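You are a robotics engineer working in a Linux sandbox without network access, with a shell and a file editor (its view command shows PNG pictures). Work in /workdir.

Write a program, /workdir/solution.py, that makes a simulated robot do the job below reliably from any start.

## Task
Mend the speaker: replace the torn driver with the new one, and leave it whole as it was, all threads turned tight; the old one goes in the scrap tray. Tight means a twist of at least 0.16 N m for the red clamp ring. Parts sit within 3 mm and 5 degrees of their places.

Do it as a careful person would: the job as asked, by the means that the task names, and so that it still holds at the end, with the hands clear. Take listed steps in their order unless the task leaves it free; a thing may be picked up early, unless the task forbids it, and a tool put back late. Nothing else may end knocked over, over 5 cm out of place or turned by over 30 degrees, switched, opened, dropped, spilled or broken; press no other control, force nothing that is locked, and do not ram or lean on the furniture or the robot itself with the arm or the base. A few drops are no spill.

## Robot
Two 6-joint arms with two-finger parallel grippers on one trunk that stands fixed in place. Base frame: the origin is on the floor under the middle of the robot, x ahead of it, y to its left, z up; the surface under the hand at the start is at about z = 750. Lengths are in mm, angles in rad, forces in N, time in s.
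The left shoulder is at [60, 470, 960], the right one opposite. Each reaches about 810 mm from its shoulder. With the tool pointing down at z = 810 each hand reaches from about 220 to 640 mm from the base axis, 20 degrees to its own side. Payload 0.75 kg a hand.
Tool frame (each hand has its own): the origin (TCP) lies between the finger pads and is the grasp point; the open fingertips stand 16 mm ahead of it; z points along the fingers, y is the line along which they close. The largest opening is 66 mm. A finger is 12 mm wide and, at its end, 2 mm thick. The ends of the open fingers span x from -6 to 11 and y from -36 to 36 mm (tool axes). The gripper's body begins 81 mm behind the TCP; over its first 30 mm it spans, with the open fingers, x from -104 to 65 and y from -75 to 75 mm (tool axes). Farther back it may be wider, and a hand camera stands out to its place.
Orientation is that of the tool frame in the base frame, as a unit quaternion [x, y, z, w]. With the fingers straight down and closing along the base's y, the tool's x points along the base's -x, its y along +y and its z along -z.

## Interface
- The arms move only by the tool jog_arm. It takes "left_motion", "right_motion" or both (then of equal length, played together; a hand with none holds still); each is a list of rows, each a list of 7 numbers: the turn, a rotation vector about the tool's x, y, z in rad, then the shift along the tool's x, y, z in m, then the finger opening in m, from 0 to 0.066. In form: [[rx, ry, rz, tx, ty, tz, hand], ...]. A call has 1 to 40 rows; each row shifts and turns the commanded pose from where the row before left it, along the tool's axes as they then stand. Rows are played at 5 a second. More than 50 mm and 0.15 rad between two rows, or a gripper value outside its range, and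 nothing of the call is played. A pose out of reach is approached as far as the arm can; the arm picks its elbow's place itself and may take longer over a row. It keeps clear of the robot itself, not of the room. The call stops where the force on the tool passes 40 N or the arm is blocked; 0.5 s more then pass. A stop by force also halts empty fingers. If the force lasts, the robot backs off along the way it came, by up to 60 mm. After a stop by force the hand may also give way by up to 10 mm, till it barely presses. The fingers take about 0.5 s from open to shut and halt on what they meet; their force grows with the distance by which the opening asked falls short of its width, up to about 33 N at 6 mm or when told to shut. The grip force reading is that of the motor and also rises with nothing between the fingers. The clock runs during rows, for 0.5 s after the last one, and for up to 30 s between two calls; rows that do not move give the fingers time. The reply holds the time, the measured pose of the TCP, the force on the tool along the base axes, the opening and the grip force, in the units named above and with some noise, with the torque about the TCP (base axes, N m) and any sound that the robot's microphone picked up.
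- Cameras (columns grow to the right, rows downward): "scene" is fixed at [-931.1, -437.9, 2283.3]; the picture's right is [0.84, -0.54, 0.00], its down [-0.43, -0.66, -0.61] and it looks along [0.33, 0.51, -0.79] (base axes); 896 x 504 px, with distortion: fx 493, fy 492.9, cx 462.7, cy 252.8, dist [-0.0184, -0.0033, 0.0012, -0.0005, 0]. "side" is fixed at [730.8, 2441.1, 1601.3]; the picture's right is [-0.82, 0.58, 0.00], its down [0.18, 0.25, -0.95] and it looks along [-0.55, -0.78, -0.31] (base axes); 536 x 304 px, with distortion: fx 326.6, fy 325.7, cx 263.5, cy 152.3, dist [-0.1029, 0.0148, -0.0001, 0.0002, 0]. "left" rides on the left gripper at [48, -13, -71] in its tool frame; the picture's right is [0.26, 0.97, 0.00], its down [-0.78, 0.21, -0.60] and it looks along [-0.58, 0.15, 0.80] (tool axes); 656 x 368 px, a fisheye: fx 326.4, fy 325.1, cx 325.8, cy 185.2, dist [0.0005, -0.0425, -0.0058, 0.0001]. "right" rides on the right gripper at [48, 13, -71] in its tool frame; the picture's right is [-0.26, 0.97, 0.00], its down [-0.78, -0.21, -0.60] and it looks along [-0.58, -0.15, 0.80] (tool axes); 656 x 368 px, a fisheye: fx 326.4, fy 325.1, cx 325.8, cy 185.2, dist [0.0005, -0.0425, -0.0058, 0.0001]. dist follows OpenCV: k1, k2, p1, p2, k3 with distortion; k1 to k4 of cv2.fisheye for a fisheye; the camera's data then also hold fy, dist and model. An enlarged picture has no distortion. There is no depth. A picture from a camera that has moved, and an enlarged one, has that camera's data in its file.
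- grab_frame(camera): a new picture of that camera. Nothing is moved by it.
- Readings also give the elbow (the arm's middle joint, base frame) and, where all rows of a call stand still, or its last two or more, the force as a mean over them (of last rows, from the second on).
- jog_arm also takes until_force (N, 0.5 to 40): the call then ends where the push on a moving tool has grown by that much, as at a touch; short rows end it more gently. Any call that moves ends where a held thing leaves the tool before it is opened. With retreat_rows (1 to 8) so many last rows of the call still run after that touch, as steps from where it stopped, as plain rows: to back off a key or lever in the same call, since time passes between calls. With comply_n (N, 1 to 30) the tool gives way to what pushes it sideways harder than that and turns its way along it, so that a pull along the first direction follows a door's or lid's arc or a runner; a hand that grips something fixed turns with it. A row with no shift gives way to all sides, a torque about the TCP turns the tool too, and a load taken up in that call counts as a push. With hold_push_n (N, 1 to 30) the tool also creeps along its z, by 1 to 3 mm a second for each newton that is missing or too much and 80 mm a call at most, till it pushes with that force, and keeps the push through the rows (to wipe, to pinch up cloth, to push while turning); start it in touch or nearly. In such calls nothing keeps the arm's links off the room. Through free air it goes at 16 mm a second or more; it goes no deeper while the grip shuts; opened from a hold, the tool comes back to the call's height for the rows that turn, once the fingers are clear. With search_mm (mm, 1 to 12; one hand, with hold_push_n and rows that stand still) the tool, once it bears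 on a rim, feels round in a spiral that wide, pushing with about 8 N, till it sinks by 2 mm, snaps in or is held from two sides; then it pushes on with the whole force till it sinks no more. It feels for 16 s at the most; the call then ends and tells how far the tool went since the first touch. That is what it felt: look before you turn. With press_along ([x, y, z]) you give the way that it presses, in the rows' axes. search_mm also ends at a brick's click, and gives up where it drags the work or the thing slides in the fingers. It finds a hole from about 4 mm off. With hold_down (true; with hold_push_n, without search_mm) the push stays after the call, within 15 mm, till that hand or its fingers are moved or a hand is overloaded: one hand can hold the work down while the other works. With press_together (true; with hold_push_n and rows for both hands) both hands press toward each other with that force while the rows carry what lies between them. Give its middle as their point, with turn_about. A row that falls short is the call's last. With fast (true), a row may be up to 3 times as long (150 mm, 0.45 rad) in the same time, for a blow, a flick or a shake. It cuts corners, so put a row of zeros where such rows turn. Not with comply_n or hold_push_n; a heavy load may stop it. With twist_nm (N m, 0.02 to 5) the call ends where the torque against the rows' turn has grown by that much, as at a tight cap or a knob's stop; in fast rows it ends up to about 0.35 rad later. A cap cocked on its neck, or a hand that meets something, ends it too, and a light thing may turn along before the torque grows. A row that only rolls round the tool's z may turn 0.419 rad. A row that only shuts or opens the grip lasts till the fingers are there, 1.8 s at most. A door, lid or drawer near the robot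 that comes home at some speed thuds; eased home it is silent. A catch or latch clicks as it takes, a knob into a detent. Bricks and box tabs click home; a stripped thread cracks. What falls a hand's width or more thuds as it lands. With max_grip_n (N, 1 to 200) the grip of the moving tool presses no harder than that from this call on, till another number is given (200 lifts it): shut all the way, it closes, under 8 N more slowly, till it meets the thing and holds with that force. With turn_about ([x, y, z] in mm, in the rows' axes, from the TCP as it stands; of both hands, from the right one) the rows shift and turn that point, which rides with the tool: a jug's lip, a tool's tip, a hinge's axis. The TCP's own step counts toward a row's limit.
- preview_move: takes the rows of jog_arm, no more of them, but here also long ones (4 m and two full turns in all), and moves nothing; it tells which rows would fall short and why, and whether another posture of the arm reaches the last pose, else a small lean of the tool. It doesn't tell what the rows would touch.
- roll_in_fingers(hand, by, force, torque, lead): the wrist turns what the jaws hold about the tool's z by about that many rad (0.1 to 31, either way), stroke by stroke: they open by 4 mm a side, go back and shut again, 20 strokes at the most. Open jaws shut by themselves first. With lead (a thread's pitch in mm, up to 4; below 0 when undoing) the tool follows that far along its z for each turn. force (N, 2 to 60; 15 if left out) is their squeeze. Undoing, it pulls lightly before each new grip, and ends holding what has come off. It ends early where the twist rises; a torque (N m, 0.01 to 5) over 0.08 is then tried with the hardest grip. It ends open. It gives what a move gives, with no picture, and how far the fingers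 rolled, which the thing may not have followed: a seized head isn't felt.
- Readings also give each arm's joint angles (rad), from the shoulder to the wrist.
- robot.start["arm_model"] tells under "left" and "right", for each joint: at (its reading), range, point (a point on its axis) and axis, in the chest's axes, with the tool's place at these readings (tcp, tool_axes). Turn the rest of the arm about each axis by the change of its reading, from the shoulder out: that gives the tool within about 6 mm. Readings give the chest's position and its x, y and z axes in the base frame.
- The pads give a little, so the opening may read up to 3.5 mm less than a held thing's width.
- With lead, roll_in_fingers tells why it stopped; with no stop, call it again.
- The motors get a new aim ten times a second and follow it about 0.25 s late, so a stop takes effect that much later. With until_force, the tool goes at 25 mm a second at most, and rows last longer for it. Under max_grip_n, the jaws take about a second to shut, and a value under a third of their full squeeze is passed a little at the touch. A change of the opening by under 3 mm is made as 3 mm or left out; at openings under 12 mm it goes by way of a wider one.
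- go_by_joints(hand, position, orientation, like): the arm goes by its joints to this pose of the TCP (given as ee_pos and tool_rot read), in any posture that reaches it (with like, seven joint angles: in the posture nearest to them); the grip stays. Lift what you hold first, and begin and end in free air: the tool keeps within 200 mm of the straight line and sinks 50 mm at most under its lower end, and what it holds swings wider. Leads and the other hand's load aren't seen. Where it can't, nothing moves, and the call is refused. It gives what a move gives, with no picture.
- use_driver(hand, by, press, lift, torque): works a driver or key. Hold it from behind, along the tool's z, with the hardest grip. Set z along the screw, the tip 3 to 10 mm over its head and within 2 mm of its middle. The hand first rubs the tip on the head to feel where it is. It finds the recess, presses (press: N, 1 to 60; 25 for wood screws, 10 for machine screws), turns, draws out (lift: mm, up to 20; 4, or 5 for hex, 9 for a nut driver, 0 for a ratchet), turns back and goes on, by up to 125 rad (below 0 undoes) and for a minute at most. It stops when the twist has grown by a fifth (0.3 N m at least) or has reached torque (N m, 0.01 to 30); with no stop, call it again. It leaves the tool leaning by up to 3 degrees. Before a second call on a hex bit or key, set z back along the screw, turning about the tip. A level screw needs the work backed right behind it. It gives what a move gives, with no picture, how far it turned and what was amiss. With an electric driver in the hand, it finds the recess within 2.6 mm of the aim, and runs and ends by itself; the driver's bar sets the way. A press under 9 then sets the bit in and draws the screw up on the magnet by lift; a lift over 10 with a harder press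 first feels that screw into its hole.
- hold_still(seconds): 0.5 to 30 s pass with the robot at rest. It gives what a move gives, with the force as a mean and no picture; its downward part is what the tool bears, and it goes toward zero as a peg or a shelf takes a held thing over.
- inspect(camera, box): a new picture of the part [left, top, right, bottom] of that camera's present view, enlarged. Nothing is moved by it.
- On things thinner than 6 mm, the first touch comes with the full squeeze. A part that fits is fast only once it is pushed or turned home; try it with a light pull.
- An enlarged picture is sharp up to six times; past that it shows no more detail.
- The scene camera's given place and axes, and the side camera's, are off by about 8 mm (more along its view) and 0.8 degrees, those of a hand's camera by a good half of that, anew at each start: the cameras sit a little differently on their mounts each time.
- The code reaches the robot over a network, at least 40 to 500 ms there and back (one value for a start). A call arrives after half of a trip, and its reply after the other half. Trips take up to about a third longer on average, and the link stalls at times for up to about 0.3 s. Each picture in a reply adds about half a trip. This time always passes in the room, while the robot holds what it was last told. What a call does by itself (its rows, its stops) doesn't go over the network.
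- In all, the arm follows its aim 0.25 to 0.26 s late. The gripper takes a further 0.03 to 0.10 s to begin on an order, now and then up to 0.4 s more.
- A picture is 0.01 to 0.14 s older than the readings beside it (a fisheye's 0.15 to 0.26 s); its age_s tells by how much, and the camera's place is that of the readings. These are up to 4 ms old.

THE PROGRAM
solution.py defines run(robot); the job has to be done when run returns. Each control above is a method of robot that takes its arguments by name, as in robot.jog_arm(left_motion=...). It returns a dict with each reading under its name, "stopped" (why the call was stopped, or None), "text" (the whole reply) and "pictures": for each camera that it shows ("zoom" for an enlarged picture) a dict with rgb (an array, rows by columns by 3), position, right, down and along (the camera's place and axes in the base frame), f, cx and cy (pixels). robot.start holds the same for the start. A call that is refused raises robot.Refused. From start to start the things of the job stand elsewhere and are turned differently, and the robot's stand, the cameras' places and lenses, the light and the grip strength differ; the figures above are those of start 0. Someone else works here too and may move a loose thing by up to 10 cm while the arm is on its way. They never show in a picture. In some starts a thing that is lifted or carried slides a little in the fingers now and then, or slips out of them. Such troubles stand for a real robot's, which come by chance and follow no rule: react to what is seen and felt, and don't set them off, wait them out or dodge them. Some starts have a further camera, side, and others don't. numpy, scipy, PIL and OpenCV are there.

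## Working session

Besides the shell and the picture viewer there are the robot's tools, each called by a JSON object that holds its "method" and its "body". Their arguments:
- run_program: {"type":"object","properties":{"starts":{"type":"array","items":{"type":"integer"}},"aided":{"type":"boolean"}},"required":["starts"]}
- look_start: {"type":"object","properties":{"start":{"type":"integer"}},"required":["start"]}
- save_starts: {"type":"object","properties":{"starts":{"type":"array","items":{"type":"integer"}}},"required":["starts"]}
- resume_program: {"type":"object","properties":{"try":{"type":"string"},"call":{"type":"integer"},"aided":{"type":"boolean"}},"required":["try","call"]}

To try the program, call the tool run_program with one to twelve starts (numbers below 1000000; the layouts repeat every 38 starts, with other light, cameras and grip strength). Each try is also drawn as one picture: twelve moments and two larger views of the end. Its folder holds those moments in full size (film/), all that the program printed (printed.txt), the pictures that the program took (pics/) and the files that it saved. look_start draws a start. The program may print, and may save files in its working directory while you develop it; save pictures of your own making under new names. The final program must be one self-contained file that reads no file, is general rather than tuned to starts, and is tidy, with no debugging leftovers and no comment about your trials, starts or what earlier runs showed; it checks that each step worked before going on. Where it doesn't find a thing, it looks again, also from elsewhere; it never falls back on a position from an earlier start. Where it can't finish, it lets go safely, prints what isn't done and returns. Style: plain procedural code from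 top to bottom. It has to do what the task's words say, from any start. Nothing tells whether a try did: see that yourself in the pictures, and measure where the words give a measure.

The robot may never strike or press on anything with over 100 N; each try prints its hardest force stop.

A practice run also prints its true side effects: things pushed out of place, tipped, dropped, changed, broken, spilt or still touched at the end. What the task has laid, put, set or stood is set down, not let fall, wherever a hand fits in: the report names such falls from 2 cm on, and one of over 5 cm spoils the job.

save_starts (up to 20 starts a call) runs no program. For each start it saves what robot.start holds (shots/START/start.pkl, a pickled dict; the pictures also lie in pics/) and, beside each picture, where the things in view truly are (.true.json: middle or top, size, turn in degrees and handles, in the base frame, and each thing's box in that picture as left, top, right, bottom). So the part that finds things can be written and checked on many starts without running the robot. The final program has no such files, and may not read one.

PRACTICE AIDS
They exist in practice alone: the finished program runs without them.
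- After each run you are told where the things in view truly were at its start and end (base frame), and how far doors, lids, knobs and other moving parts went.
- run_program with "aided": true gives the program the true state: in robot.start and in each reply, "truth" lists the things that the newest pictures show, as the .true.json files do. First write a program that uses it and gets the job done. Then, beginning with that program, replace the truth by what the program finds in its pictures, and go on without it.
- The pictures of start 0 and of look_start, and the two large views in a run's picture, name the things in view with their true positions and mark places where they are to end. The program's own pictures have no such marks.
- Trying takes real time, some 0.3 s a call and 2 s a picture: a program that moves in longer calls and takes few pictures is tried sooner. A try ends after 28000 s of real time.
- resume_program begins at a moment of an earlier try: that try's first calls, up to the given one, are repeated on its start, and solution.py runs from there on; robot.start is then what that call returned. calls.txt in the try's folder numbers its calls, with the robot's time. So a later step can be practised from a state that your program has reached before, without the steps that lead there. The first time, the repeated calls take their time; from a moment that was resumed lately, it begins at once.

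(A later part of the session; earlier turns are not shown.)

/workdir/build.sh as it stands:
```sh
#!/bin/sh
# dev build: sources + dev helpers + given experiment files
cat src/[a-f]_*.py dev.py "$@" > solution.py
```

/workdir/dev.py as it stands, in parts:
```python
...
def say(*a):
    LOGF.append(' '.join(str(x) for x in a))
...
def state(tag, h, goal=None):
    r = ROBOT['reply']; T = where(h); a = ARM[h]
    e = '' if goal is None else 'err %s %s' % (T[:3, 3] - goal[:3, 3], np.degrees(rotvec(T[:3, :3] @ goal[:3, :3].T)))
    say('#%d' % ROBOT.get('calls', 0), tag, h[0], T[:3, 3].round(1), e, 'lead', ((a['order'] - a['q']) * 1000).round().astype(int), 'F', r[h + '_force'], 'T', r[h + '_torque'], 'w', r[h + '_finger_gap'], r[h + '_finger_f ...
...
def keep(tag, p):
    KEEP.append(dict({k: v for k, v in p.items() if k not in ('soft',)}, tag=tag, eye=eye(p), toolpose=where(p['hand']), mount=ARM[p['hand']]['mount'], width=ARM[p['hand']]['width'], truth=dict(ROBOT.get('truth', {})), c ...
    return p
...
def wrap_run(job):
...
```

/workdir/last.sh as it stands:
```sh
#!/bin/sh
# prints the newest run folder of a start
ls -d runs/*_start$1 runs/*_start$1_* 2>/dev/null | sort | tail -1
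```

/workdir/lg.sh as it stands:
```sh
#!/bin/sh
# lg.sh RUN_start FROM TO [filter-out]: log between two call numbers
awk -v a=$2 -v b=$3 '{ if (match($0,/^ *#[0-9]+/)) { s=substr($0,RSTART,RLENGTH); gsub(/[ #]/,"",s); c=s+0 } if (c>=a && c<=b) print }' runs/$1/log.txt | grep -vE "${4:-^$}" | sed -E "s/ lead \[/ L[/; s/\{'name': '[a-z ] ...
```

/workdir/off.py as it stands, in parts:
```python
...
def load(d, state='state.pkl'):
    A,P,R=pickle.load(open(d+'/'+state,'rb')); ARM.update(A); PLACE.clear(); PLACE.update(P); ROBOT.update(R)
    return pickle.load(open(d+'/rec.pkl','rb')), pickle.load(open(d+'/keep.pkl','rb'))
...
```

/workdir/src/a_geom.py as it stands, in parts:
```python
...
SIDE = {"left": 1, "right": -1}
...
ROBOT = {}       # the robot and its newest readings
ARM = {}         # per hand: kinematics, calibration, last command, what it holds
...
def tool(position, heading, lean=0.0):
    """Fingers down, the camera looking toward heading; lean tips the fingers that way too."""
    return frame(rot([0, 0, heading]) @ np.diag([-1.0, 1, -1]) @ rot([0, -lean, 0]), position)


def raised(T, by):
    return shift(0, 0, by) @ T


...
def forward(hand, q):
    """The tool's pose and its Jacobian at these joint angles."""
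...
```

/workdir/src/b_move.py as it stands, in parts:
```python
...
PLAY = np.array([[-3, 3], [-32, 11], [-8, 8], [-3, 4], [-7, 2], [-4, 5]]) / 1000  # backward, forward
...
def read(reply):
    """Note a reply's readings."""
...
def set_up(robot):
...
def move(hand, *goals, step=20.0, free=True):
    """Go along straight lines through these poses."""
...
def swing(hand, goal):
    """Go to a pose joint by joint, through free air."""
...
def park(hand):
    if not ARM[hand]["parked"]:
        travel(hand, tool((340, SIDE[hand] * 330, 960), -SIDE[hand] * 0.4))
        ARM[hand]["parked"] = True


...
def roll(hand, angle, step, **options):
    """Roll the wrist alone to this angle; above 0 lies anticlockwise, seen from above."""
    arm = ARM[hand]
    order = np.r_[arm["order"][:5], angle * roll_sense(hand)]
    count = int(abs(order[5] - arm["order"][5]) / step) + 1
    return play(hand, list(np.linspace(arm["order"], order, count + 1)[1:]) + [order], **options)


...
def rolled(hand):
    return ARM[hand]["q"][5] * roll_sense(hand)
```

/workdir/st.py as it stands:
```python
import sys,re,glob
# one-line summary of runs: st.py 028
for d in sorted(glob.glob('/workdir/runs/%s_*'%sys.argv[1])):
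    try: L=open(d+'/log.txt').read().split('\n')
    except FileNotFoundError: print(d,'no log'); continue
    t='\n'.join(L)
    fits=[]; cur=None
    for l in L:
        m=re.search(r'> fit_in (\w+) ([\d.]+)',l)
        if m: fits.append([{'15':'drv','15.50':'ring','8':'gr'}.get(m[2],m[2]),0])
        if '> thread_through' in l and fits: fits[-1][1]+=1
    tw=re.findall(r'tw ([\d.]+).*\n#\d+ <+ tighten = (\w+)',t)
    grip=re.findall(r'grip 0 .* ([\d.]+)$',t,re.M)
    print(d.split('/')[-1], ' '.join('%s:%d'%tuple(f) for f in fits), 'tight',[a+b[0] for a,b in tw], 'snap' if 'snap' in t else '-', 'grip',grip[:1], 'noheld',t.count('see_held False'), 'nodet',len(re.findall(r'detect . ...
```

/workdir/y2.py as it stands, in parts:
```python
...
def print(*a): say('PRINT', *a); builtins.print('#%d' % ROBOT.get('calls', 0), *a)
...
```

```bash
cd /workdir; python3 st.py 029; W=190 ./lg.sh 029_start1 180 200 | tail -42
```

```text
029_start1  tight [] - grip ['33.2'] noheld 0 nodet 7
029_start2 drv:1 ring:0 ring:1 gr:1 tight ['0.38T'] snap grip ['32.7'] noheld 2 nodet 8
029_start3 drv:1 ring:1 gr:1 tight ['0.48T'] snap grip ['32.3'] noheld 2 nodet 7
029_start4 drv:1 ring:1 gr:1 tight ['0.47T'] snap grip ['33.3'] noheld 0 nodet 7
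029_start5 drv:1 ring:1 gr:1 tight ['0.40T'] snap grip ['33.4'] noheld 2 nodet 7
029_start6 drv:1 ring:1 gr:1 tight ['0.43T'] snap grip ['33.1'] noheld 0 nodet 9
029_start7  tight [] - grip [] noheld 0 nodet 48
029_start8 drv:1 ring:1 tight ['0.46T'] snap grip ['32.8'] noheld 2 nodet 7
#180 grip 60 r [ 321.5 -173.9 780.1] L[ 0 -9 2 -1 -1 1] F [2.8, 3.5, -3.6] T [0.04, 0.02, -0.05] w 60.2 0.0
#181 moved r [ 321.8 -173.5 804.5] err [0.31 0.41 1.4 ] [ 0.17 -0.15 0.17] L[ -1 -25 -5 0 5 0] F [-0.7, -0.9, -7.6] T [0.2, -0.21, 0.08] w 60.2 0.1
CHECKPOINT 181
#181 t384 > scrap_old_driver
#181 t384 >> next_leg old driver [408.6 -207.9 785.0 y-92] (0.00,0.30,0.60)
#181 << next_leg = ((right,0.00,2.45,[408.6 -207.9 785.0 y-103]),True)
#181 t384 >> find right tray 0.64
#182 moved r [ 321.4 -173.9 865.2] err [-0.45 -0.44 0.21] [ 0.36 -0.08 0.02] L[ 1 -22 -12 -3 12 1] F [-0.7, -0.8, -6.6] T [0.25, -0.08, 0.01] w 60.2 0.1
 detect tray pic 45 0.99 0.96 [403.5 -207.8 779.3 y-92] moved [ 0.05 -5.12 0.25]
 see tray 0.99 true [407.0, -209.0, 768.0] top [757.0, 779.0] yaw -91.0 tilt 0 | err [-3.49 1.22] -0.7
#184 t388 >> reach_for right old driver 2.45 0.00
#184 t388 >>> find right old driver 0.99
 detect old driver pic 46 0.99 1.00 [335.6 -46.7 808.0 y-84] moved [ 1.13 -1.84 0.1 ]
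 see old driver 0.99 true [337.0, -48.0, 794.0] top [782.0, 806.0] yaw -84.0 tilt 0 | err [-1.41 1.29] 0.5
#188 moved r [337.1 -45.7 848.4] err [-0.08 -1.47 -0.63] [-0.41 0.15 -0.04] L[ 5 10 9 6 -11 0] F [1.8, 1.3, 4.0] T [-0.26, 0.06, 0.04] w 54.2 0.1
 detect old driver pic 47 0.97 1.00 [335.3 -46.7 807.7 y-84] moved [-0.07 -0.3 -0.32]
 see old driver 0.97 true [337.0, -48.0, 794.0] top [782.0, 806.0] yaw -84.0 tilt 0 | err [-1.72 1.33] 0.5
#190 moved r [337.1 -43.2 832.6] err [ 0.14 0.95 -0.06] [ 0.18 -0.2 0.1 ] L[ 4 11 8 6 -4 -2] F [1.6, 2.7, 4.9] T [-0.3, 0.07, -0.02] w 54.2 0.0
#190 settled r [337.1 -43.2 832.6] err [ 0.14 0.95 -0.06] [ 0.18 -0.2 0.1 ] L[ 4 11 8 6 -4 -2] F [1.6, 2.7, 4.9] T [-0.3, 0.07, -0.02] w 54.2 0.0
#191 moved r [336.9 -44.9 816.8] err [-0.02 -0.74 -0.4 ] [ 0.13 0.09 -0.24] L[-2 13 3 3 -2 -3] F [1.6, 2.4, 4.2] T [-0.26, 0.07, 0.01] w 54.2 0.1
#191 settled r [336.9 -44.9 816.8] err [-0.02 -0.74 -0.4 ] [ 0.13 0.09 -0.24] L[-2 13 3 3 -2 -3] F [1.6, 2.4, 4.2] T [-0.26, 0.07, 0.01] w 54.2 0.1
#192 grip 0 r [337. -45. 816.2] L[-3 12 1 6 1 -5] F [-1.2, -3.8, 4.9] T [0.34, 0.1, 0.01] w 34.3 33.0
 see_held True [2.08 0.06 8.64] tilt 0.1 [335.8 -46.7 807.6 y-84] 'centre': [338.0, -49.0, 794.0], 'yaw': -84.0, 'tilt': 0, 'foot_top_z': [782.0, 806.0]}
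#193 t400 >> carry right [403.5 -207.8 785.3 y-103]
 #194 jog_arm stopped in row 6 (right hand): the held thing left the tool; the commanded pose is now the measured one ['stopped in row 6 (right hand): the held thing left the tool; the comma
PRINT Once more: the old driver slipped out of the fingers
#194 t402 > clear_hands
#196 moved r [337.4 -43.3 861.9] err [ 0.1 0.11 -3.1 ] [-0.02 0.01 0.4 ] L[ 0 -29 -9 2 7 5] F [-0.2, 0.7, -6.4] T [0.16, -0.19, 0.05] w 0.0 23.2
#197 t411 >> locate old driver
 detect old driver pic 49 0.88 1.00 [349.5 -72.1 783.7 y-84] moved [27.55 11. 2.73]
#199 t414 > scrap_old_driver
#199 t414 >> next_leg old driver [403.5 -207.8 785.3 y-92] (0.00,0.30,0.60)
PRINT Stopped: no hand can bring the old driver to its place. Not done: put the torn driver in the scrap tray, put the new driver in, screw the clamp ring tight, press the grille on, put the
#199 t414 > clear_hands
```

```bash
cd /workdir && W=190 ./lg.sh 029_start7 76 106 | head -50
```

```text
#77 t225 > clear_hands
#79 grip 66 l [ 439.4 230.9 1039.9] L[ 6 1 -2 -9 -1 7] F [-1.9, 1.4, -1.6] T [-0.02, -0.04, -0.02] w 66.1 0.0
#80 moved l [ 439.5 230.8 1039.9] err [ 0.08 -0.08 0. ] [-0.01 -0.02 -0. ] L[ 5 2 -5 -9 3 7] F [-1.8, 0.6, -0.9] T [-0.03, -0.1, 0.02] w 66.1 0.1
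#81 t233 > remove_grille
#81 t233 >> pull_grille
#81 t233 >>> work_spot speaker
#81 <<< work_spot = [442.0 -136.0 813.0 y-75]
#81 t233 >>> bring speaker [442.0 -136.0 813.0 y-75]
#81 t233 >>>> next_leg speaker [442.0 -136.0 813.0 y-75] (0.00,0.30,0.60)
#81 <<<< next_leg = ((right,0.00,3.14,[442.0 -136.0 813.0 y-75]),True)
#81 t233 >>>> reach_for right speaker 3.14 0.00
#81 t233 >>>>> find right speaker 0.63
 detect speaker pic 34 None 
 see speaker 0.0 true [403.0, -94.0, 800.0] top [787.0, 813.0] yaw -144.0 tilt 0 | err [10.35 11.83] 0.3
#83 t238 >>>>>> locate speaker
 detect speaker pic 35 0.73 0.56 [415.4 -83.0 813.5 y-145] moved [-1.2 1.89 0.51]
#88 moved r [419.3 -80.8 855.2] err [1.4 0.46 1.2 ] [ 0.15 -0.5 0.16] L[ 2 7 5 14 -1 -1] F [1.5, 1.7, 4.0] T [-0.21, 0.13, 0.03] w 65.8 0.1
 detect speaker pic 36 None 
 see speaker 0.0 true [403.0, -94.0, 800.0] top [787.0, 813.0] yaw -144.0 tilt 0 | err [12.44 11.01] -0.6
PRINT Once more: the speaker is not where it was
#89 t256 > clear_hands
#91 grip 66 l [ 312. 229.6 1061.7] L[ 5 2 -3 -5 1 5] F [0.9, -1.9, -0.5] T [0.05, 0.0, 0.0] w 66.1 0.0
#92 moved l [ 312. 229.6 1061.9] err [ 0. -0. 0.18] [-0.02 -0.02 -0. ] L[ 5 2 -3 -5 1 5] F [0.8, -0.1, -1.0] T [0.05, 0.0, -0.03] w 66.1 0.2
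#95 grip 66 r [419.4 -80.4 855. ] L[-1 -6 1 6 -1 -2] F [1.2, 2.1, 2.6] T [-0.07, 0.19, 0.03] w 66.1 0.1
#96 moved r [418.6 -81.5 858.7] err [-0.81 -1.11 -6.26] [-0.55 0.5 -0.02] L[ -1 -30 -3 8 1 -6] F [-2.9, -2.9, -3.7] T [0.19, -0.08, -0.04] w 66.1 0.1
#97 t273 > remove_grille
#97 t273 >> pull_grille
#97 t273 >>> work_spot speaker
#97 <<< work_spot = [442.0 -136.0 813.0 y147]
#97 t273 >>> bring speaker [442.0 -136.0 813.0 y147]
#97 t273 >>>> next_leg speaker [442.0 -136.0 813.0 y147] (0.00,0.30,0.60)
#97 <<<< next_leg = ((right,0.00,3.14,[442.0 -136.0 813.0 y147]),True)
#97 t273 >>>> reach_for right speaker 3.14 0.00
#97 t273 >>>>> find right speaker 0.62
 detect speaker pic 37 None 
 see speaker 0.0 true [403.0, -94.0, 800.0] top [787.0, 813.0] yaw -144.0 tilt 0 | err [12.44 11.01] -0.6
#99 t279 >>>>>> locate speaker
 detect speaker pic 38 0.73 0.56 [415.5 -83.1 812.5 y-145] moved [ 0.03 0.06 -0.48]
#104 moved r [418.9 -81.4 855.3] err [ 0.96 -0.11 1.34] [ 0.01 -0.24 0.32] L[-2 7 8 15 -4 -7] F [1.5, 1.9, 4.8] T [-0.2, 0.13, -0.04] w 66.1 0.0
 detect speaker pic 39 None 
 see speaker 0.0 true [403.0, -94.0, 800.0] top [787.0, 813.0] yaw -144.0 tilt 0 | err [12.46 10.94] -0.8
PRINT Once more: the speaker is not where it was
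#105 t296 > clear_hands
```

```bash
cd /workdir && W=170 ./lg.sh 029_start7 0 77 'moved [lr] ' | head -62; python3 view.py runs/029_start7 4 0.6 0-11 33-36
```

```text
#0 t0 > survey
mount 0.95
mount 1.0
#10 t22 >> locate speaker ({},{},{},{})
 detect speaker pic 3 None 
 detect speaker pic 3 0.90 0.71 [413.4 -81.9 811.3 y-144] 
 detect speaker pic 3 None 
 detect speaker pic 3 0.81 0.82 [583.1 -155.7 819.9 y-86] 
#10 t22 >> calibrate
 detect speaker pic 4 0.71 1.00 [594.7 -153.1 807.5 y-86] moved [-1.85 11.79 -5.51]
 detect speaker pic 5 0.69 1.00 [606.6 -145.9 791.3 y-86] moved [ -3.91 20.51 -21.67]
 detect speaker pic 6 0.73 0.94 [571.9 -135.2 812.6 y-84] moved [-3.81 -1.55 -0.4 ]
 detect speaker pic 7 0.70 0.86 [549.9 -139.8 814.1 y-82] moved [ 5.58 -15.98 1.08]
 detect speaker pic 8 0.76 0.89 [562.9 -135.5 815.4 y-82] moved [-2.97 14. 2.42]
 detect speaker pic 9 0.72 1.00 [551.3 -144.4 810.7 y-82] moved [ 6.58 -16.19 -2.35]
 detect speaker pic 10 0.66 0.96 [544.2 -134.5 816.9 y-82] moved [-8.86 -7.73 3.89]
 detect speaker pic 11 None 
 detect speaker pic 12 None 
 detect speaker pic 13 None 
 detect speaker pic 14 None 
 detect speaker pic 15 None 
 detect speaker pic 16 None 
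 detect speaker pic 17 None 
 detect speaker pic 18 None 
 detect speaker pic 19 None 
#43 << calibrate = ({},{},{},{})
#43 t119 >> locate new driver ({},{},{},{})
 detect new driver pic 19 1.00 1.00 [334.9 116.0 764.4 y-0] 
 detect new driver pic 19 None 
 detect new driver pic 19 None 
 detect new driver pic 19 None 
#43 t119 >> locate tray ({},{},{},{})
 detect tray pic 19 None 
 detect tray pic 19 None 
 detect tray pic 19 None 
 detect tray pic 19 None 
 detect tray pic 20 None 
 detect tray pic 21 None 
 detect tray pic 22 None 
 detect tray pic 23 None 
 detect tray pic 24 None 
 detect tray pic 25 None 
 detect tray pic 26 None 
 detect tray pic 27 None 
 detect tray pic 28 None 
 detect tray pic 29 None 
 detect tray pic 30 0.91 0.87 [347.3 -227.8 780.0 y-81] 
CHECKPOINT 70
#70 t201 > remove_grille
#70 t201 >> pull_grille
#70 t201 >>> work_spot speaker
#70 <<< work_spot = [454.0 -148.0 813.0 y-72]
#70 t201 >>> bring speaker [454.0 -148.0 813.0 y-72]
#70 t201 >>>> next_leg speaker [454.0 -148.0 813.0 y-72] (0.00,0.30,0.60)
#70 <<<< next_leg = ((right,0.30,3.14,[454.0 -148.0 813.0 y-72]),True)
#70 t201 >>>> reach_for right speaker 3.14 0.30
#70 t201 >>>>> find right speaker 1.74
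 detect speaker pic 31 None 
 see speaker 0.0 true [403.0, -94.0, 800.0] top [787.0, 813.0] yaw -144.0 tilt 0 | err [136.02 -40.84] 63.5
#72 t210 >>>>>> locate speaker
 detect speaker pic 32 None 
 detect speaker pic 33 0.90 0.70 [413.4 -82.2 811.8 y-144] moved [ -72.7 -115.24 -1.17]
```

View /tmp/m.png

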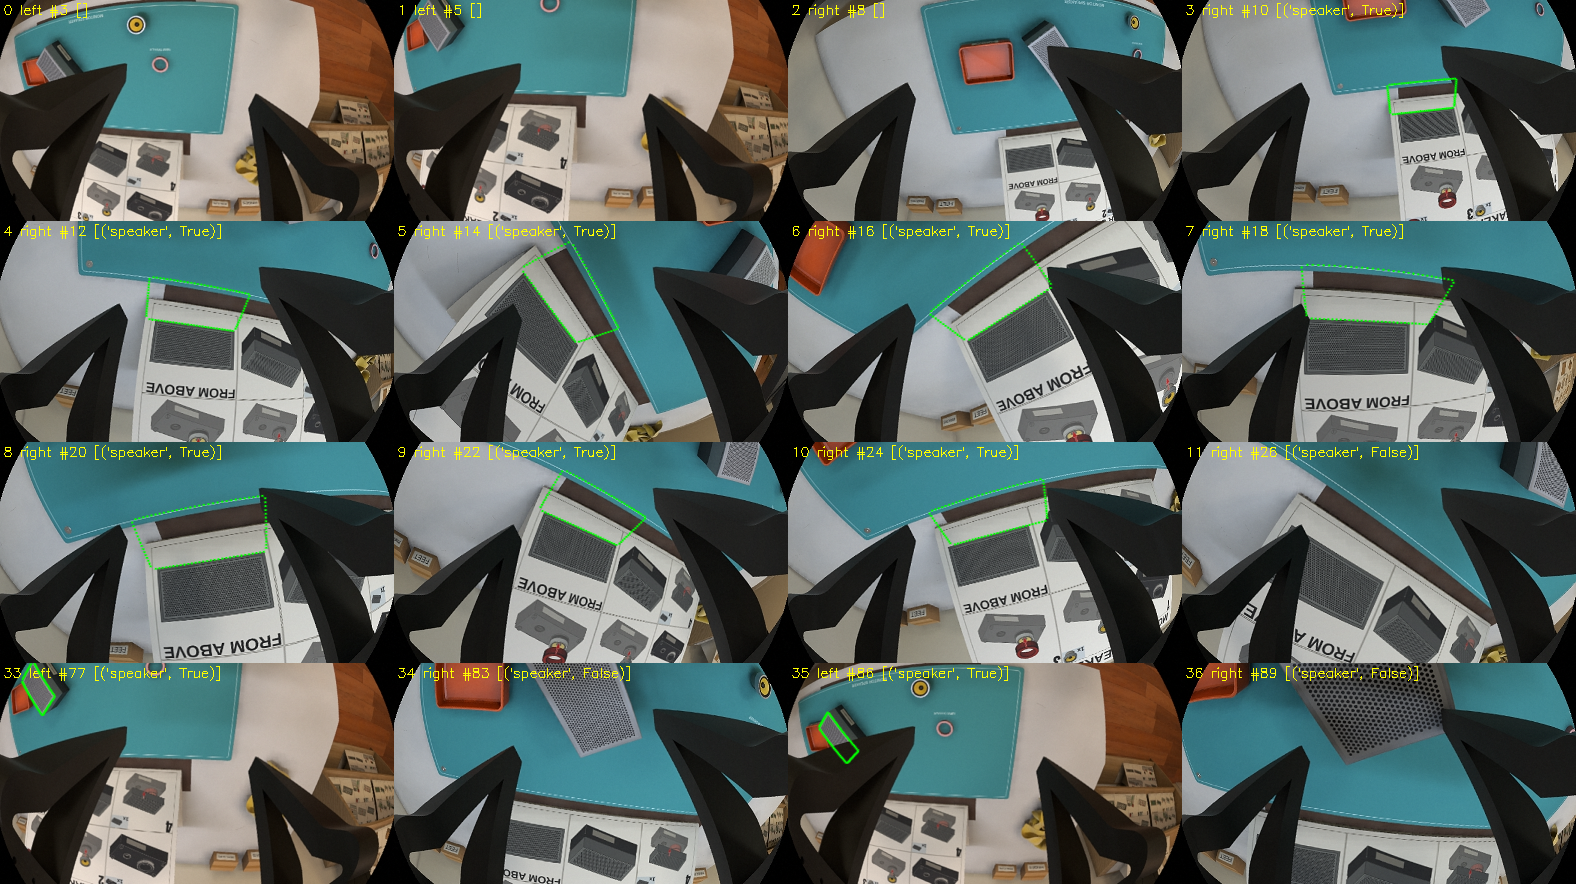

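```bash
cd /workdir && W=185 ./lg.sh 029_start6 352 376 'detect' | head -40; python3 - <<'E'
import pickle
K=pickle.load(open('/workdir/runs/029_start6/keep.pkl','rb'))
print([(i,k['call']) for i,k in enumerate(K) if k['call']>350])
E
```

```text
#353 grip 66 r [ 482.5 -154.4 891.7] L[ 1 -10 24 -7 -19 24] F [-8.6, -6.4, -2.9] T [0.1, -0.26, 0.03] w 66.0 0.1
#354 moved r [ 483.6 -153. 895.7] err [1.07 1.35 4.01] [ 0.12 -0.2 0.07] L[ 0 -10 23 -6 -17 24] F [-6.2, -5.2, -2.4] T [0.06, -0.25, 0.02] w 66.0 0.1
#355 t740 > refit_grille
#355 t740 >> next_leg grille [395.8 -77.7 814.0 y-37] (0.00)
#355 << next_leg = ((right,0.00,0,[395.8 -77.7 814.0 y-37]),True)
#355 t740 >> find right housing -0.64
 see housing 0.95 true [397.0, -81.0, 777.0] top [757.0, 797.0] yaw -36.0 tilt 0 | err [-1.88 3.63] -0.5
#359 moved r [394.3 -79.9 840.3] err [-3.28 -0.77 -1.98] [-0.36 0.15 0.3 ] L[ -5 16 5 4 -11 18] F [-0.8, -0.6, 2.1] T [-0.19, 0.08, 0.01] w 66.0 0.2
 see housing 0.97 true [397.0, -81.0, 777.0] top [757.0, 797.0] yaw -36.0 tilt 0 | err [-1.35 3.27] -0.4
#360 t750 >> reach_for right grille 0 0.00
#360 t750 >>> find right grille -0.73
#361 moved r [394.2 -79.8 865.5] err [-0.08 0.16 0.5 ] [-0.16 0.27 -0.06] L[ 2 -31 4 -5 -10 24] F [0.0, -0.9, -6.0] T [0.25, -0.16, 0.02] w 66.0 0.0
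 see grille 0.97 true [539.0, -242.0, 770.0] top [757.0, 783.0] yaw -42.0 tilt 0 | err [0.65 4.55] 0.1
#365 moved r [ 544.9 -236.4 827.2] err [3. 3.1 2.46] [ 0.28 -0.64 -0.37] L[ -2 -2 39 -9 -26 21] F [2.2, 0.1, 4.2] T [-0.02, 0.32, 0.03] w 66.0 0.1
 see grille 0.95 true [539.0, -242.0, 770.0] top [757.0, 783.0] yaw -42.0 tilt 0 | err [0.9 4.24] 0.1
#367 moved r [ 543. -237.5 810. ] err [0.84 2.28 1.01] [ 0.35 -0.31 0.2 ] L[ -7 0 35 -6 -22 20] F [1.8, 1.8, 3.9] T [-0.18, 0.26, 0.02] w 66.0 0.1
#373 settled r [ 544.4 -238.9 811.1] err [2.29 0.91 2.12] [ 0.12 1.04 -0.15] L[ -7 0 26 -11 -16 19] F [-7.3, -2.9, 2.8] T [-0.06, 0.02, 0.0] w 66.0 0.0
#374 moved r [ 543.2 -234.1 801. ] err [ 1.1 5.68 13.94] [ 0.67 -0.62 0.1 ] L[ 0 21 44 -16 -45 24] F [2.9, -0.1, 21.9] T [-0.66, 1.09, -0.09] w 66.0 0.1
PRINT Once more: the fingers came down on something
#374 t773 > clear_hands
#376 grip 66 r [ 545.3 -231.6 803.6] L[ -2 -14 28 -9 -21 20] F [-3.0, -1.1, 1.8] T [-0.17, 0.23, 0.06] w 66.0 0.0
[(81, 351), (82, 357), (83, 360), (84, 363), (85, 366), (86, 380), (87, 383), (88, 386), (89, 389), (90, 403), (91, 406), (92, 409), (93, 412), (94, 426), (95, 429), (96, 432), (97, 435), (98, 440), (99, 443), (100, 455)]
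```

```bash
cd /workdir && W=185 ./lg.sh 029_start2 268 292 | head -40
```

```text
#269 moved l [514.5 258.3 820. ] err [ 0.02 -0.69 2.56] [-0.22 -0.35 -0.17] L[ 5 7 23 -5 -20 12] F [4.7, -2.1, 4.1] T [0.08, 0.33, 0.03] w 60.5 0.1
 detect ring pic 71 0.90 1.00 [514.2 258.9 775.9 y94] moved [ 0. 0.3 -0.5]
 see ring 0.9 true [508.0, 258.0, 766.0] top [757.0, 776.0] yaw -114.0 tilt 0 | err [6.22 0.92] 28.1
#271 moved l [514.7 258.9 801.3] err [ 0.48 -0.04 0.42] [ 0.06 -0.1 0.16] L[ 1 3 27 -2 -23 6] F [3.3, -2.3, 3.8] T [0.09, 0.32, 0.05] w 60.5 0.1
#271 settled l [514.7 258.9 801.3] err [ 0.48 -0.04 0.42] [ 0.06 -0.1 0.16] L[ 1 3 27 -2 -23 6] F [3.3, -2.3, 3.8] T [0.09, 0.32, 0.05] w 60.5 0.1
#272 moved l [513.5 258. 781.4] err [-0.7 -0.88 0.45] [-0.07 -0.06 0.04] L[ 1 6 23 4 -21 -1] F [3.8, -2.3, 3.9] T [0.18, 0.28, -0.02] w 60.5 0.1
#273 settled l [514.3 259.3 781.1] err [0.06 0.34 0.17] [-0.32 0.01 -0.06] L[ 3 -18 21 -4 -23 7] F [-1.6, 0.0, -2.2] T [-0.12, -0.15, 0.04] w 60.5 0.0
#274 grip 0 l [514.6 259.6 781.4] L[ 2 -17 21 1 -23 7] F [-4.3, 1.9, 0.1] T [-0.1, -0.12, 0.05] w 43.8 32.9
 see_held True [-0.49 -0.11 4.91] tilt 0.3 [514.7 259.1 776.4 y94] 'centre': [509.0, 259.0, 767.0], 'yaw': -114.0, 'tilt': 0, 'foot_top_z': [757.0, 776.0]}
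#275 t553 >> fit_in left 15.50 4.80
#275 t553 >>> carry left [471.6 176.1 809.8 y83]
 #276 jog_arm stopped in row 9 (left hand): the held thing left the tool; the commanded pose is now the measured one ['stopped in row 9 (left hand): the held thing left the tool; the co
PRINT Once more: the ring slipped out of the fingers
#276 t556 > clear_hands
#278 moved l [508.1 257.9 863.5] err [-4.41 -0.59 -1.53] [-0.01 -0.5 0.21] L[ -3 -22 -17 5 9 -3] F [-2.3, 1.0, -7.2] T [-0.2, -0.25, 0.03] w 0.0 25.2
#279 t564 >> locate ring
 detect ring pic 73 0.91 1.00 [511.6 260.5 774.0 y94] moved [ 2.68 1.79 -1.49]
#281 t567 > refit_ring
#281 t567 >> next_leg ring [471.6 176.1 809.8 y-112] (0.00)
#281 << next_leg = ((left,0.00,-2.08,[471.6 176.1 809.8 y84]),True)
#281 t567 >> find left housing -0.62
 detect housing pic 74 1.00 1.00 [464.2 155.2 788.5 y-112] moved [0.12 0.89 0.11]
 see housing 1.0 true [458.0, 155.0, 777.0] top [757.0, 797.0] yaw -111.0 tilt 0 | err [6.17 0.24] -1.0
#283 t571 >> reach_for left ring -2.08 0.00
#283 t571 >>> find left ring -0.44
 detect ring pic 75 0.92 1.00 [510.3 260.5 776.3 y94] moved [0.15 0.25 0.75]
 see ring 0.91 true [504.0, 260.0, 766.0] top [757.0, 776.0] yaw -115.0 tilt 0 | err [6.28 0.49] 29.2
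#287 moved l [508.3 261.2 814.4] err [-1.95 0.66 -2.87] [-0.07 0.41 0.3 ] L[-3 18 4 3 -5 -4] F [3.6, -2.2, 3.7] T [0.2, 0.31, -0.05] w 60.0 0.0
 detect ring pic 76 0.87 1.00 [510.3 260.4 776.0 y94] moved [-0.06 0.01 -0.22]
 see ring 0.86 true [504.0, 260.0, 766.0] top [757.0, 776.0] yaw -115.0 tilt 0 | err [6.28 0.44] 29.2
#289 moved l [508.9 261.4 798.9] err [-1.38 0.99 -2.14] [-0.06 0.18 -0.14] L[ 1 19 0 -5 -1 2] F [5.0, -2.4, 4.2] T [0.08, 0.32, 0.03] w 60.0 0.1
#290 settled l [510.6 260.7 798.8] err [ 0.33 0.3 -2.27] [-0.39 -0.24 0.05] L[ 2 -6 -4 -2 -3 8] F [1.9, -0.7, -1.0] T [0.23, 0.31, -0.04] w 60.0 0.0
#291 moved l [509.5 261.5 778.1] err [-0.77 1.1 -2.93] [ 0.15 0.38 -0.03] L[ 2 12 -3 -4 -5 9] F [-8.0, 4.4, 4.1] T [0.07, 0.34, 0.01] w 60.0 0.1
```

```bash
cd /workdir && cat > y7.py <<'E'

def sync(hand):
    arm = ARM[hand]
    arm["order"] = arm["q"] + PLAY.mean(1)
    T = forward(hand, arm["order"])[0]
    r = read(ROBOT["robot"].go_by_joints(hand=hand, position=T[:3, 3].tolist(), orientation=Rotation.from_matrix(T[:3, :3]).as_quat().tolist(), like=list(ROBOT["reply"][hand + "_joint angles"])))
    arm["play"] = PLAY.copy()
    say('sync', r['text'][:300].replace('\n', ' | ')); state('synced', hand)
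def tour(h, tag):
    s = SIDE[h]
    for x, y, hd in ((340, 60, -1), (540, 240, -0.3), (330, 330, 0.5)):
        ARM[h]['play'] = PLAY.copy()
        G = tool((x, s * y, 880), s * hd)
        swing(h, raised(G, 30)); ARM[h]['play'] = PLAY.copy(); move(h, G, step=8, free=False); state(tag + ' dn', h, G)
        move(h, raised(G, 30), step=8, free=False); state(tag + ' up', h, raised(G, 30))
def job(robot):
    set_up(robot)
    park('left')
    tour('right', 'raw')
    sync('right'); tour('right', 'sync')
    r = roll('right', rolled('right') + 2, 0.25, twist_nm=0.02); say(r['stopped']); state('stop', 'right')
    tour('right', 'stopped')
    sync('right'); tour('right', 'sync2')
run = wrap_run(job)
E
./build.sh y7.py
```

```text
(no output)
```

{"method": "run_program", "body": {"starts": [2], "aided": true}}

```text
start 2: the program ran to its end; ended at 115 s after 40 calls; force stops 0; side effects: none; picture: runs/030_start2/film.png
truly, at the start (base frame, mm): black speaker housing middle [510.0, 167.0, 777.0], turned -112.0 degrees; new driver middle [377.0, 69.0, 769.0], turned -83.0 degrees; grey speaker grille middle [510.0, 167.0, 800.0], turned -112.0 degrees; scrap top [419.0, -207.0, 761.0], turned -88.0 degrees; teal kit board middle [443.0, 4.0, 758.0], turned -88.0 degrees; scrap tray middle [419.0, -207.0, 768.0], turned -88.0 degrees; leaflet middle [727.0, -7.0, 883.0], turned -89.0 degrees
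truly, at the end (base frame, mm): black speaker housing middle [510.0, 167.0, 777.0], turned -112.0 degrees; new driver middle [377.0, 69.0, 769.0], turned -83.0 degrees; grey speaker grille middle [510.0, 167.0, 800.0], turned -112.0 degrees; scrap top [419.0, -207.0, 761.0], turned -88.0 degrees; scrap tray middle [419.0, -207.0, 768.0], turned -88.0 degrees; teal kit board middle [443.0, 4.0, 758.0], turned -88.0 degrees; yellow cloth middle [704.0, 422.0, 772.0], its own corners [[594.0, 391.0, 751.0], [718.0, 385.0, 751.0], [748.0, 502.0, 751.0], [675.0, 368.0, 772.0]], 18% lying open
```

```bash
cd /workdir && d=$(./last.sh 2); sed -E "s/ F \[.*//; s/  +/ /g" $d/log.txt | cut -c1-330; grep go_by $d/calls.txt
```

```text
#3 raw dn r [339.7 -62. 882.3] err [-0.33 -2.05 2.3 ] [ 0.1 -0.18 -0.1 ] lead [ 4 22 -4 -1 -4 4]
#4 raw up r [340.8 -58.9 912.4] err [0.8 1.08 2.43] [ 0.31 -0.33 0.11] lead [ 2 -29 -5 6 4 -3]
#6 raw dn r [ 539.2 -239.2 878.9] err [-0.78 0.81 -1.09] [ 0.89 0.19 -0.15] lead [ 7 14 -2 -19 3 10]
#7 raw up r [ 540.5 -238.8 909.5] err [ 0.51 1.16 -0.48] [ 0.55 0.47 -0.1 ] lead [ 6 -39 3 -15 -5 8]
#9 raw dn r [ 329.7 -329. 882.5] err [-0.31 1. 2.5 ] [ 0.99 -0.29 -0.4 ] lead [ 3 23 3 -19 -2 13]
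#10 raw up r [ 331.6 -328.5 915.3] err [1.57 1.51 5.27] [ 1.06 -0.64 -0.12] lead [ 8 -18 -4 -16 3 15]
sync time: 29.6 | left_ee_pos: [338.3, 331.7, 965.1] | left_tool_rot: [0.198, 0.98, -0.005, 0.013] | left_force: [3.3, -2.1, -0.9] | left_torque: [0.03, 0.06, 0.03] | left_finger_gap: 66.0 | left_finger_force: 0.0 | left_joint angles: [0.459, -0.122, 0.0, 2.033, 0.003, 1.204, 0.059] | left_elbow: [79.8, 460.1, 1265.1] | r
#11 synced r [ 331.1 -328.6 914.9] lead [ 1 -10 -3 -1 0 1]
#13 sync dn r [339.1 -63.1 871.1] err [-0.92 -3.12 -8.9 ] [-0.96 0.8 0.02] lead [ 0 -4 3 -2 -9 0]
#14 sync up r [339.6 -60.7 901. ] err [-0.44 -0.73 -9.04] [-1.11 0.64 0.11] lead [ 2 -54 -2 -1 -4 6]
#16 sync dn r [ 537.2 -242.4 870.9] err [-2.82 -2.41 -9.08] [-0.86 1.15 0.25] lead [ 0 -4 3 2 -12 -1]
#17 sync up r [ 537.6 -240.2 898.4] err [ -2.37 -0.2 -11.61] [-0.39 1.21 -0.12] lead [ 0 -50 -16 1 5 3]
#19 sync dn r [ 327.4 -330.9 875.9] err [-2.58 -0.94 -4.11] [-0.46 0.64 -0.13] lead [ 1 2 2 6 -6 -5]
#20 sync up r [ 327.7 -331.5 909.7] err [-2.34 -1.54 -0.32] [0.09 0.28 0.08] lead [ 1 -26 -16 -1 1 3]
None
#21 stop r [ 329.5 -330.6 912. ] lead [ 1 -24 -9 0 -1 0]
#23 stopped dn r [337.6 -63.3 869.9] err [ -2.38 -3.3 -10.1 ] [-1. 0.8 -0.13] lead [ 3 -3 -4 2 -4 4]
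#24 stopped up r [337.8 -62.9 900.6] err [-2.22 -2.88 -9.4 ] [-0.84 0.47 0.42] lead [ -2 -40 -27 -1 12 2]
#26 stopped dn r [ 536.3 -242.3 869.9] err [ -3.65 -2.28 -10.13] [-0.79 1.25 -0. ] lead [-3 -3 -2 0 -9 -5]
#27 stopped up r [ 537.3 -239.9 898.5] err [ -2.74 0.07 -11.51] [-0.34 1.37 0.04] lead [ 0 -51 -14 -2 2 -3]
#29 stopped dn r [ 328. -331.3 875.6] err [-1.99 -1.25 -4.39] [-0.49 0.72 0.1 ] lead [ 2 -1 4 6 -7 5]
#30 stopped up r [ 327.8 -330.7 909.4] err [-2.15 -0.66 -0.58] [-0.14 0.19 0. ] lead [ -5 -29 -14 4 1 -2]
sync time: 87.6 | left_ee_pos: [338.3, 332.0, 967.8] | left_tool_rot: [0.198, 0.98, -0.007, 0.016] | left_force: [1.7, -0.8, -0.1] | left_torque: [0.0, -0.01, 0.02] | left_finger_gap: 66.0 | left_finger_force: 0.1 | left_joint angles: [0.457, -0.131, 0.0, 2.033, 0.005, 1.203, 0.058] | left_elbow: [77.9, 461.0, 1265.1] | r
#31 synced r [ 327.7 -330.7 908.9] lead [ 1 -10 -2 -2 0 3]
#33 sync2 dn r [338.8 -61.6 870.5] err [-1.25 -1.61 -9.5 ] [-1.03 0.82 -0.24] lead [ 3 -9 10 -1 -12 2]
#34 sync2 up r [338.9 -61.2 900.9] err [-1.12 -1.25 -9.14] [-0.96 0.55 0.19] lead [ -2 -49 -11 -1 3 -2]
#36 sync2 dn r [ 536.2 -241.8 867.5] err [ -3.84 -1.79 -12.54] [-0.55 1.37 -0.17] lead [ 3 -6 -5 -5 -3 -6]
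#37 sync2 up r [ 537.1 -240.8 898.5] err [ -2.94 -0.82 -11.47] [-0.62 0.89 0.04] lead [ 1 -43 -26 0 13 -6]
#39 sync2 dn r [ 326.6 -331.7 875. ] err [-3.39 -1.75 -5.03] [-0.35 0.93 -0.13] lead [-2 1 0 -6 -6 -3]
#40 sync2 up r [ 328.4 -330.4 909. ] err [-1.59 -0.38 -1.03] [-0.16 0.23 0. ] lead [ 1 -32 -12 -2 1 3]
11 29.6 s go_by_joints
31 87.6 s go_by_joints
```

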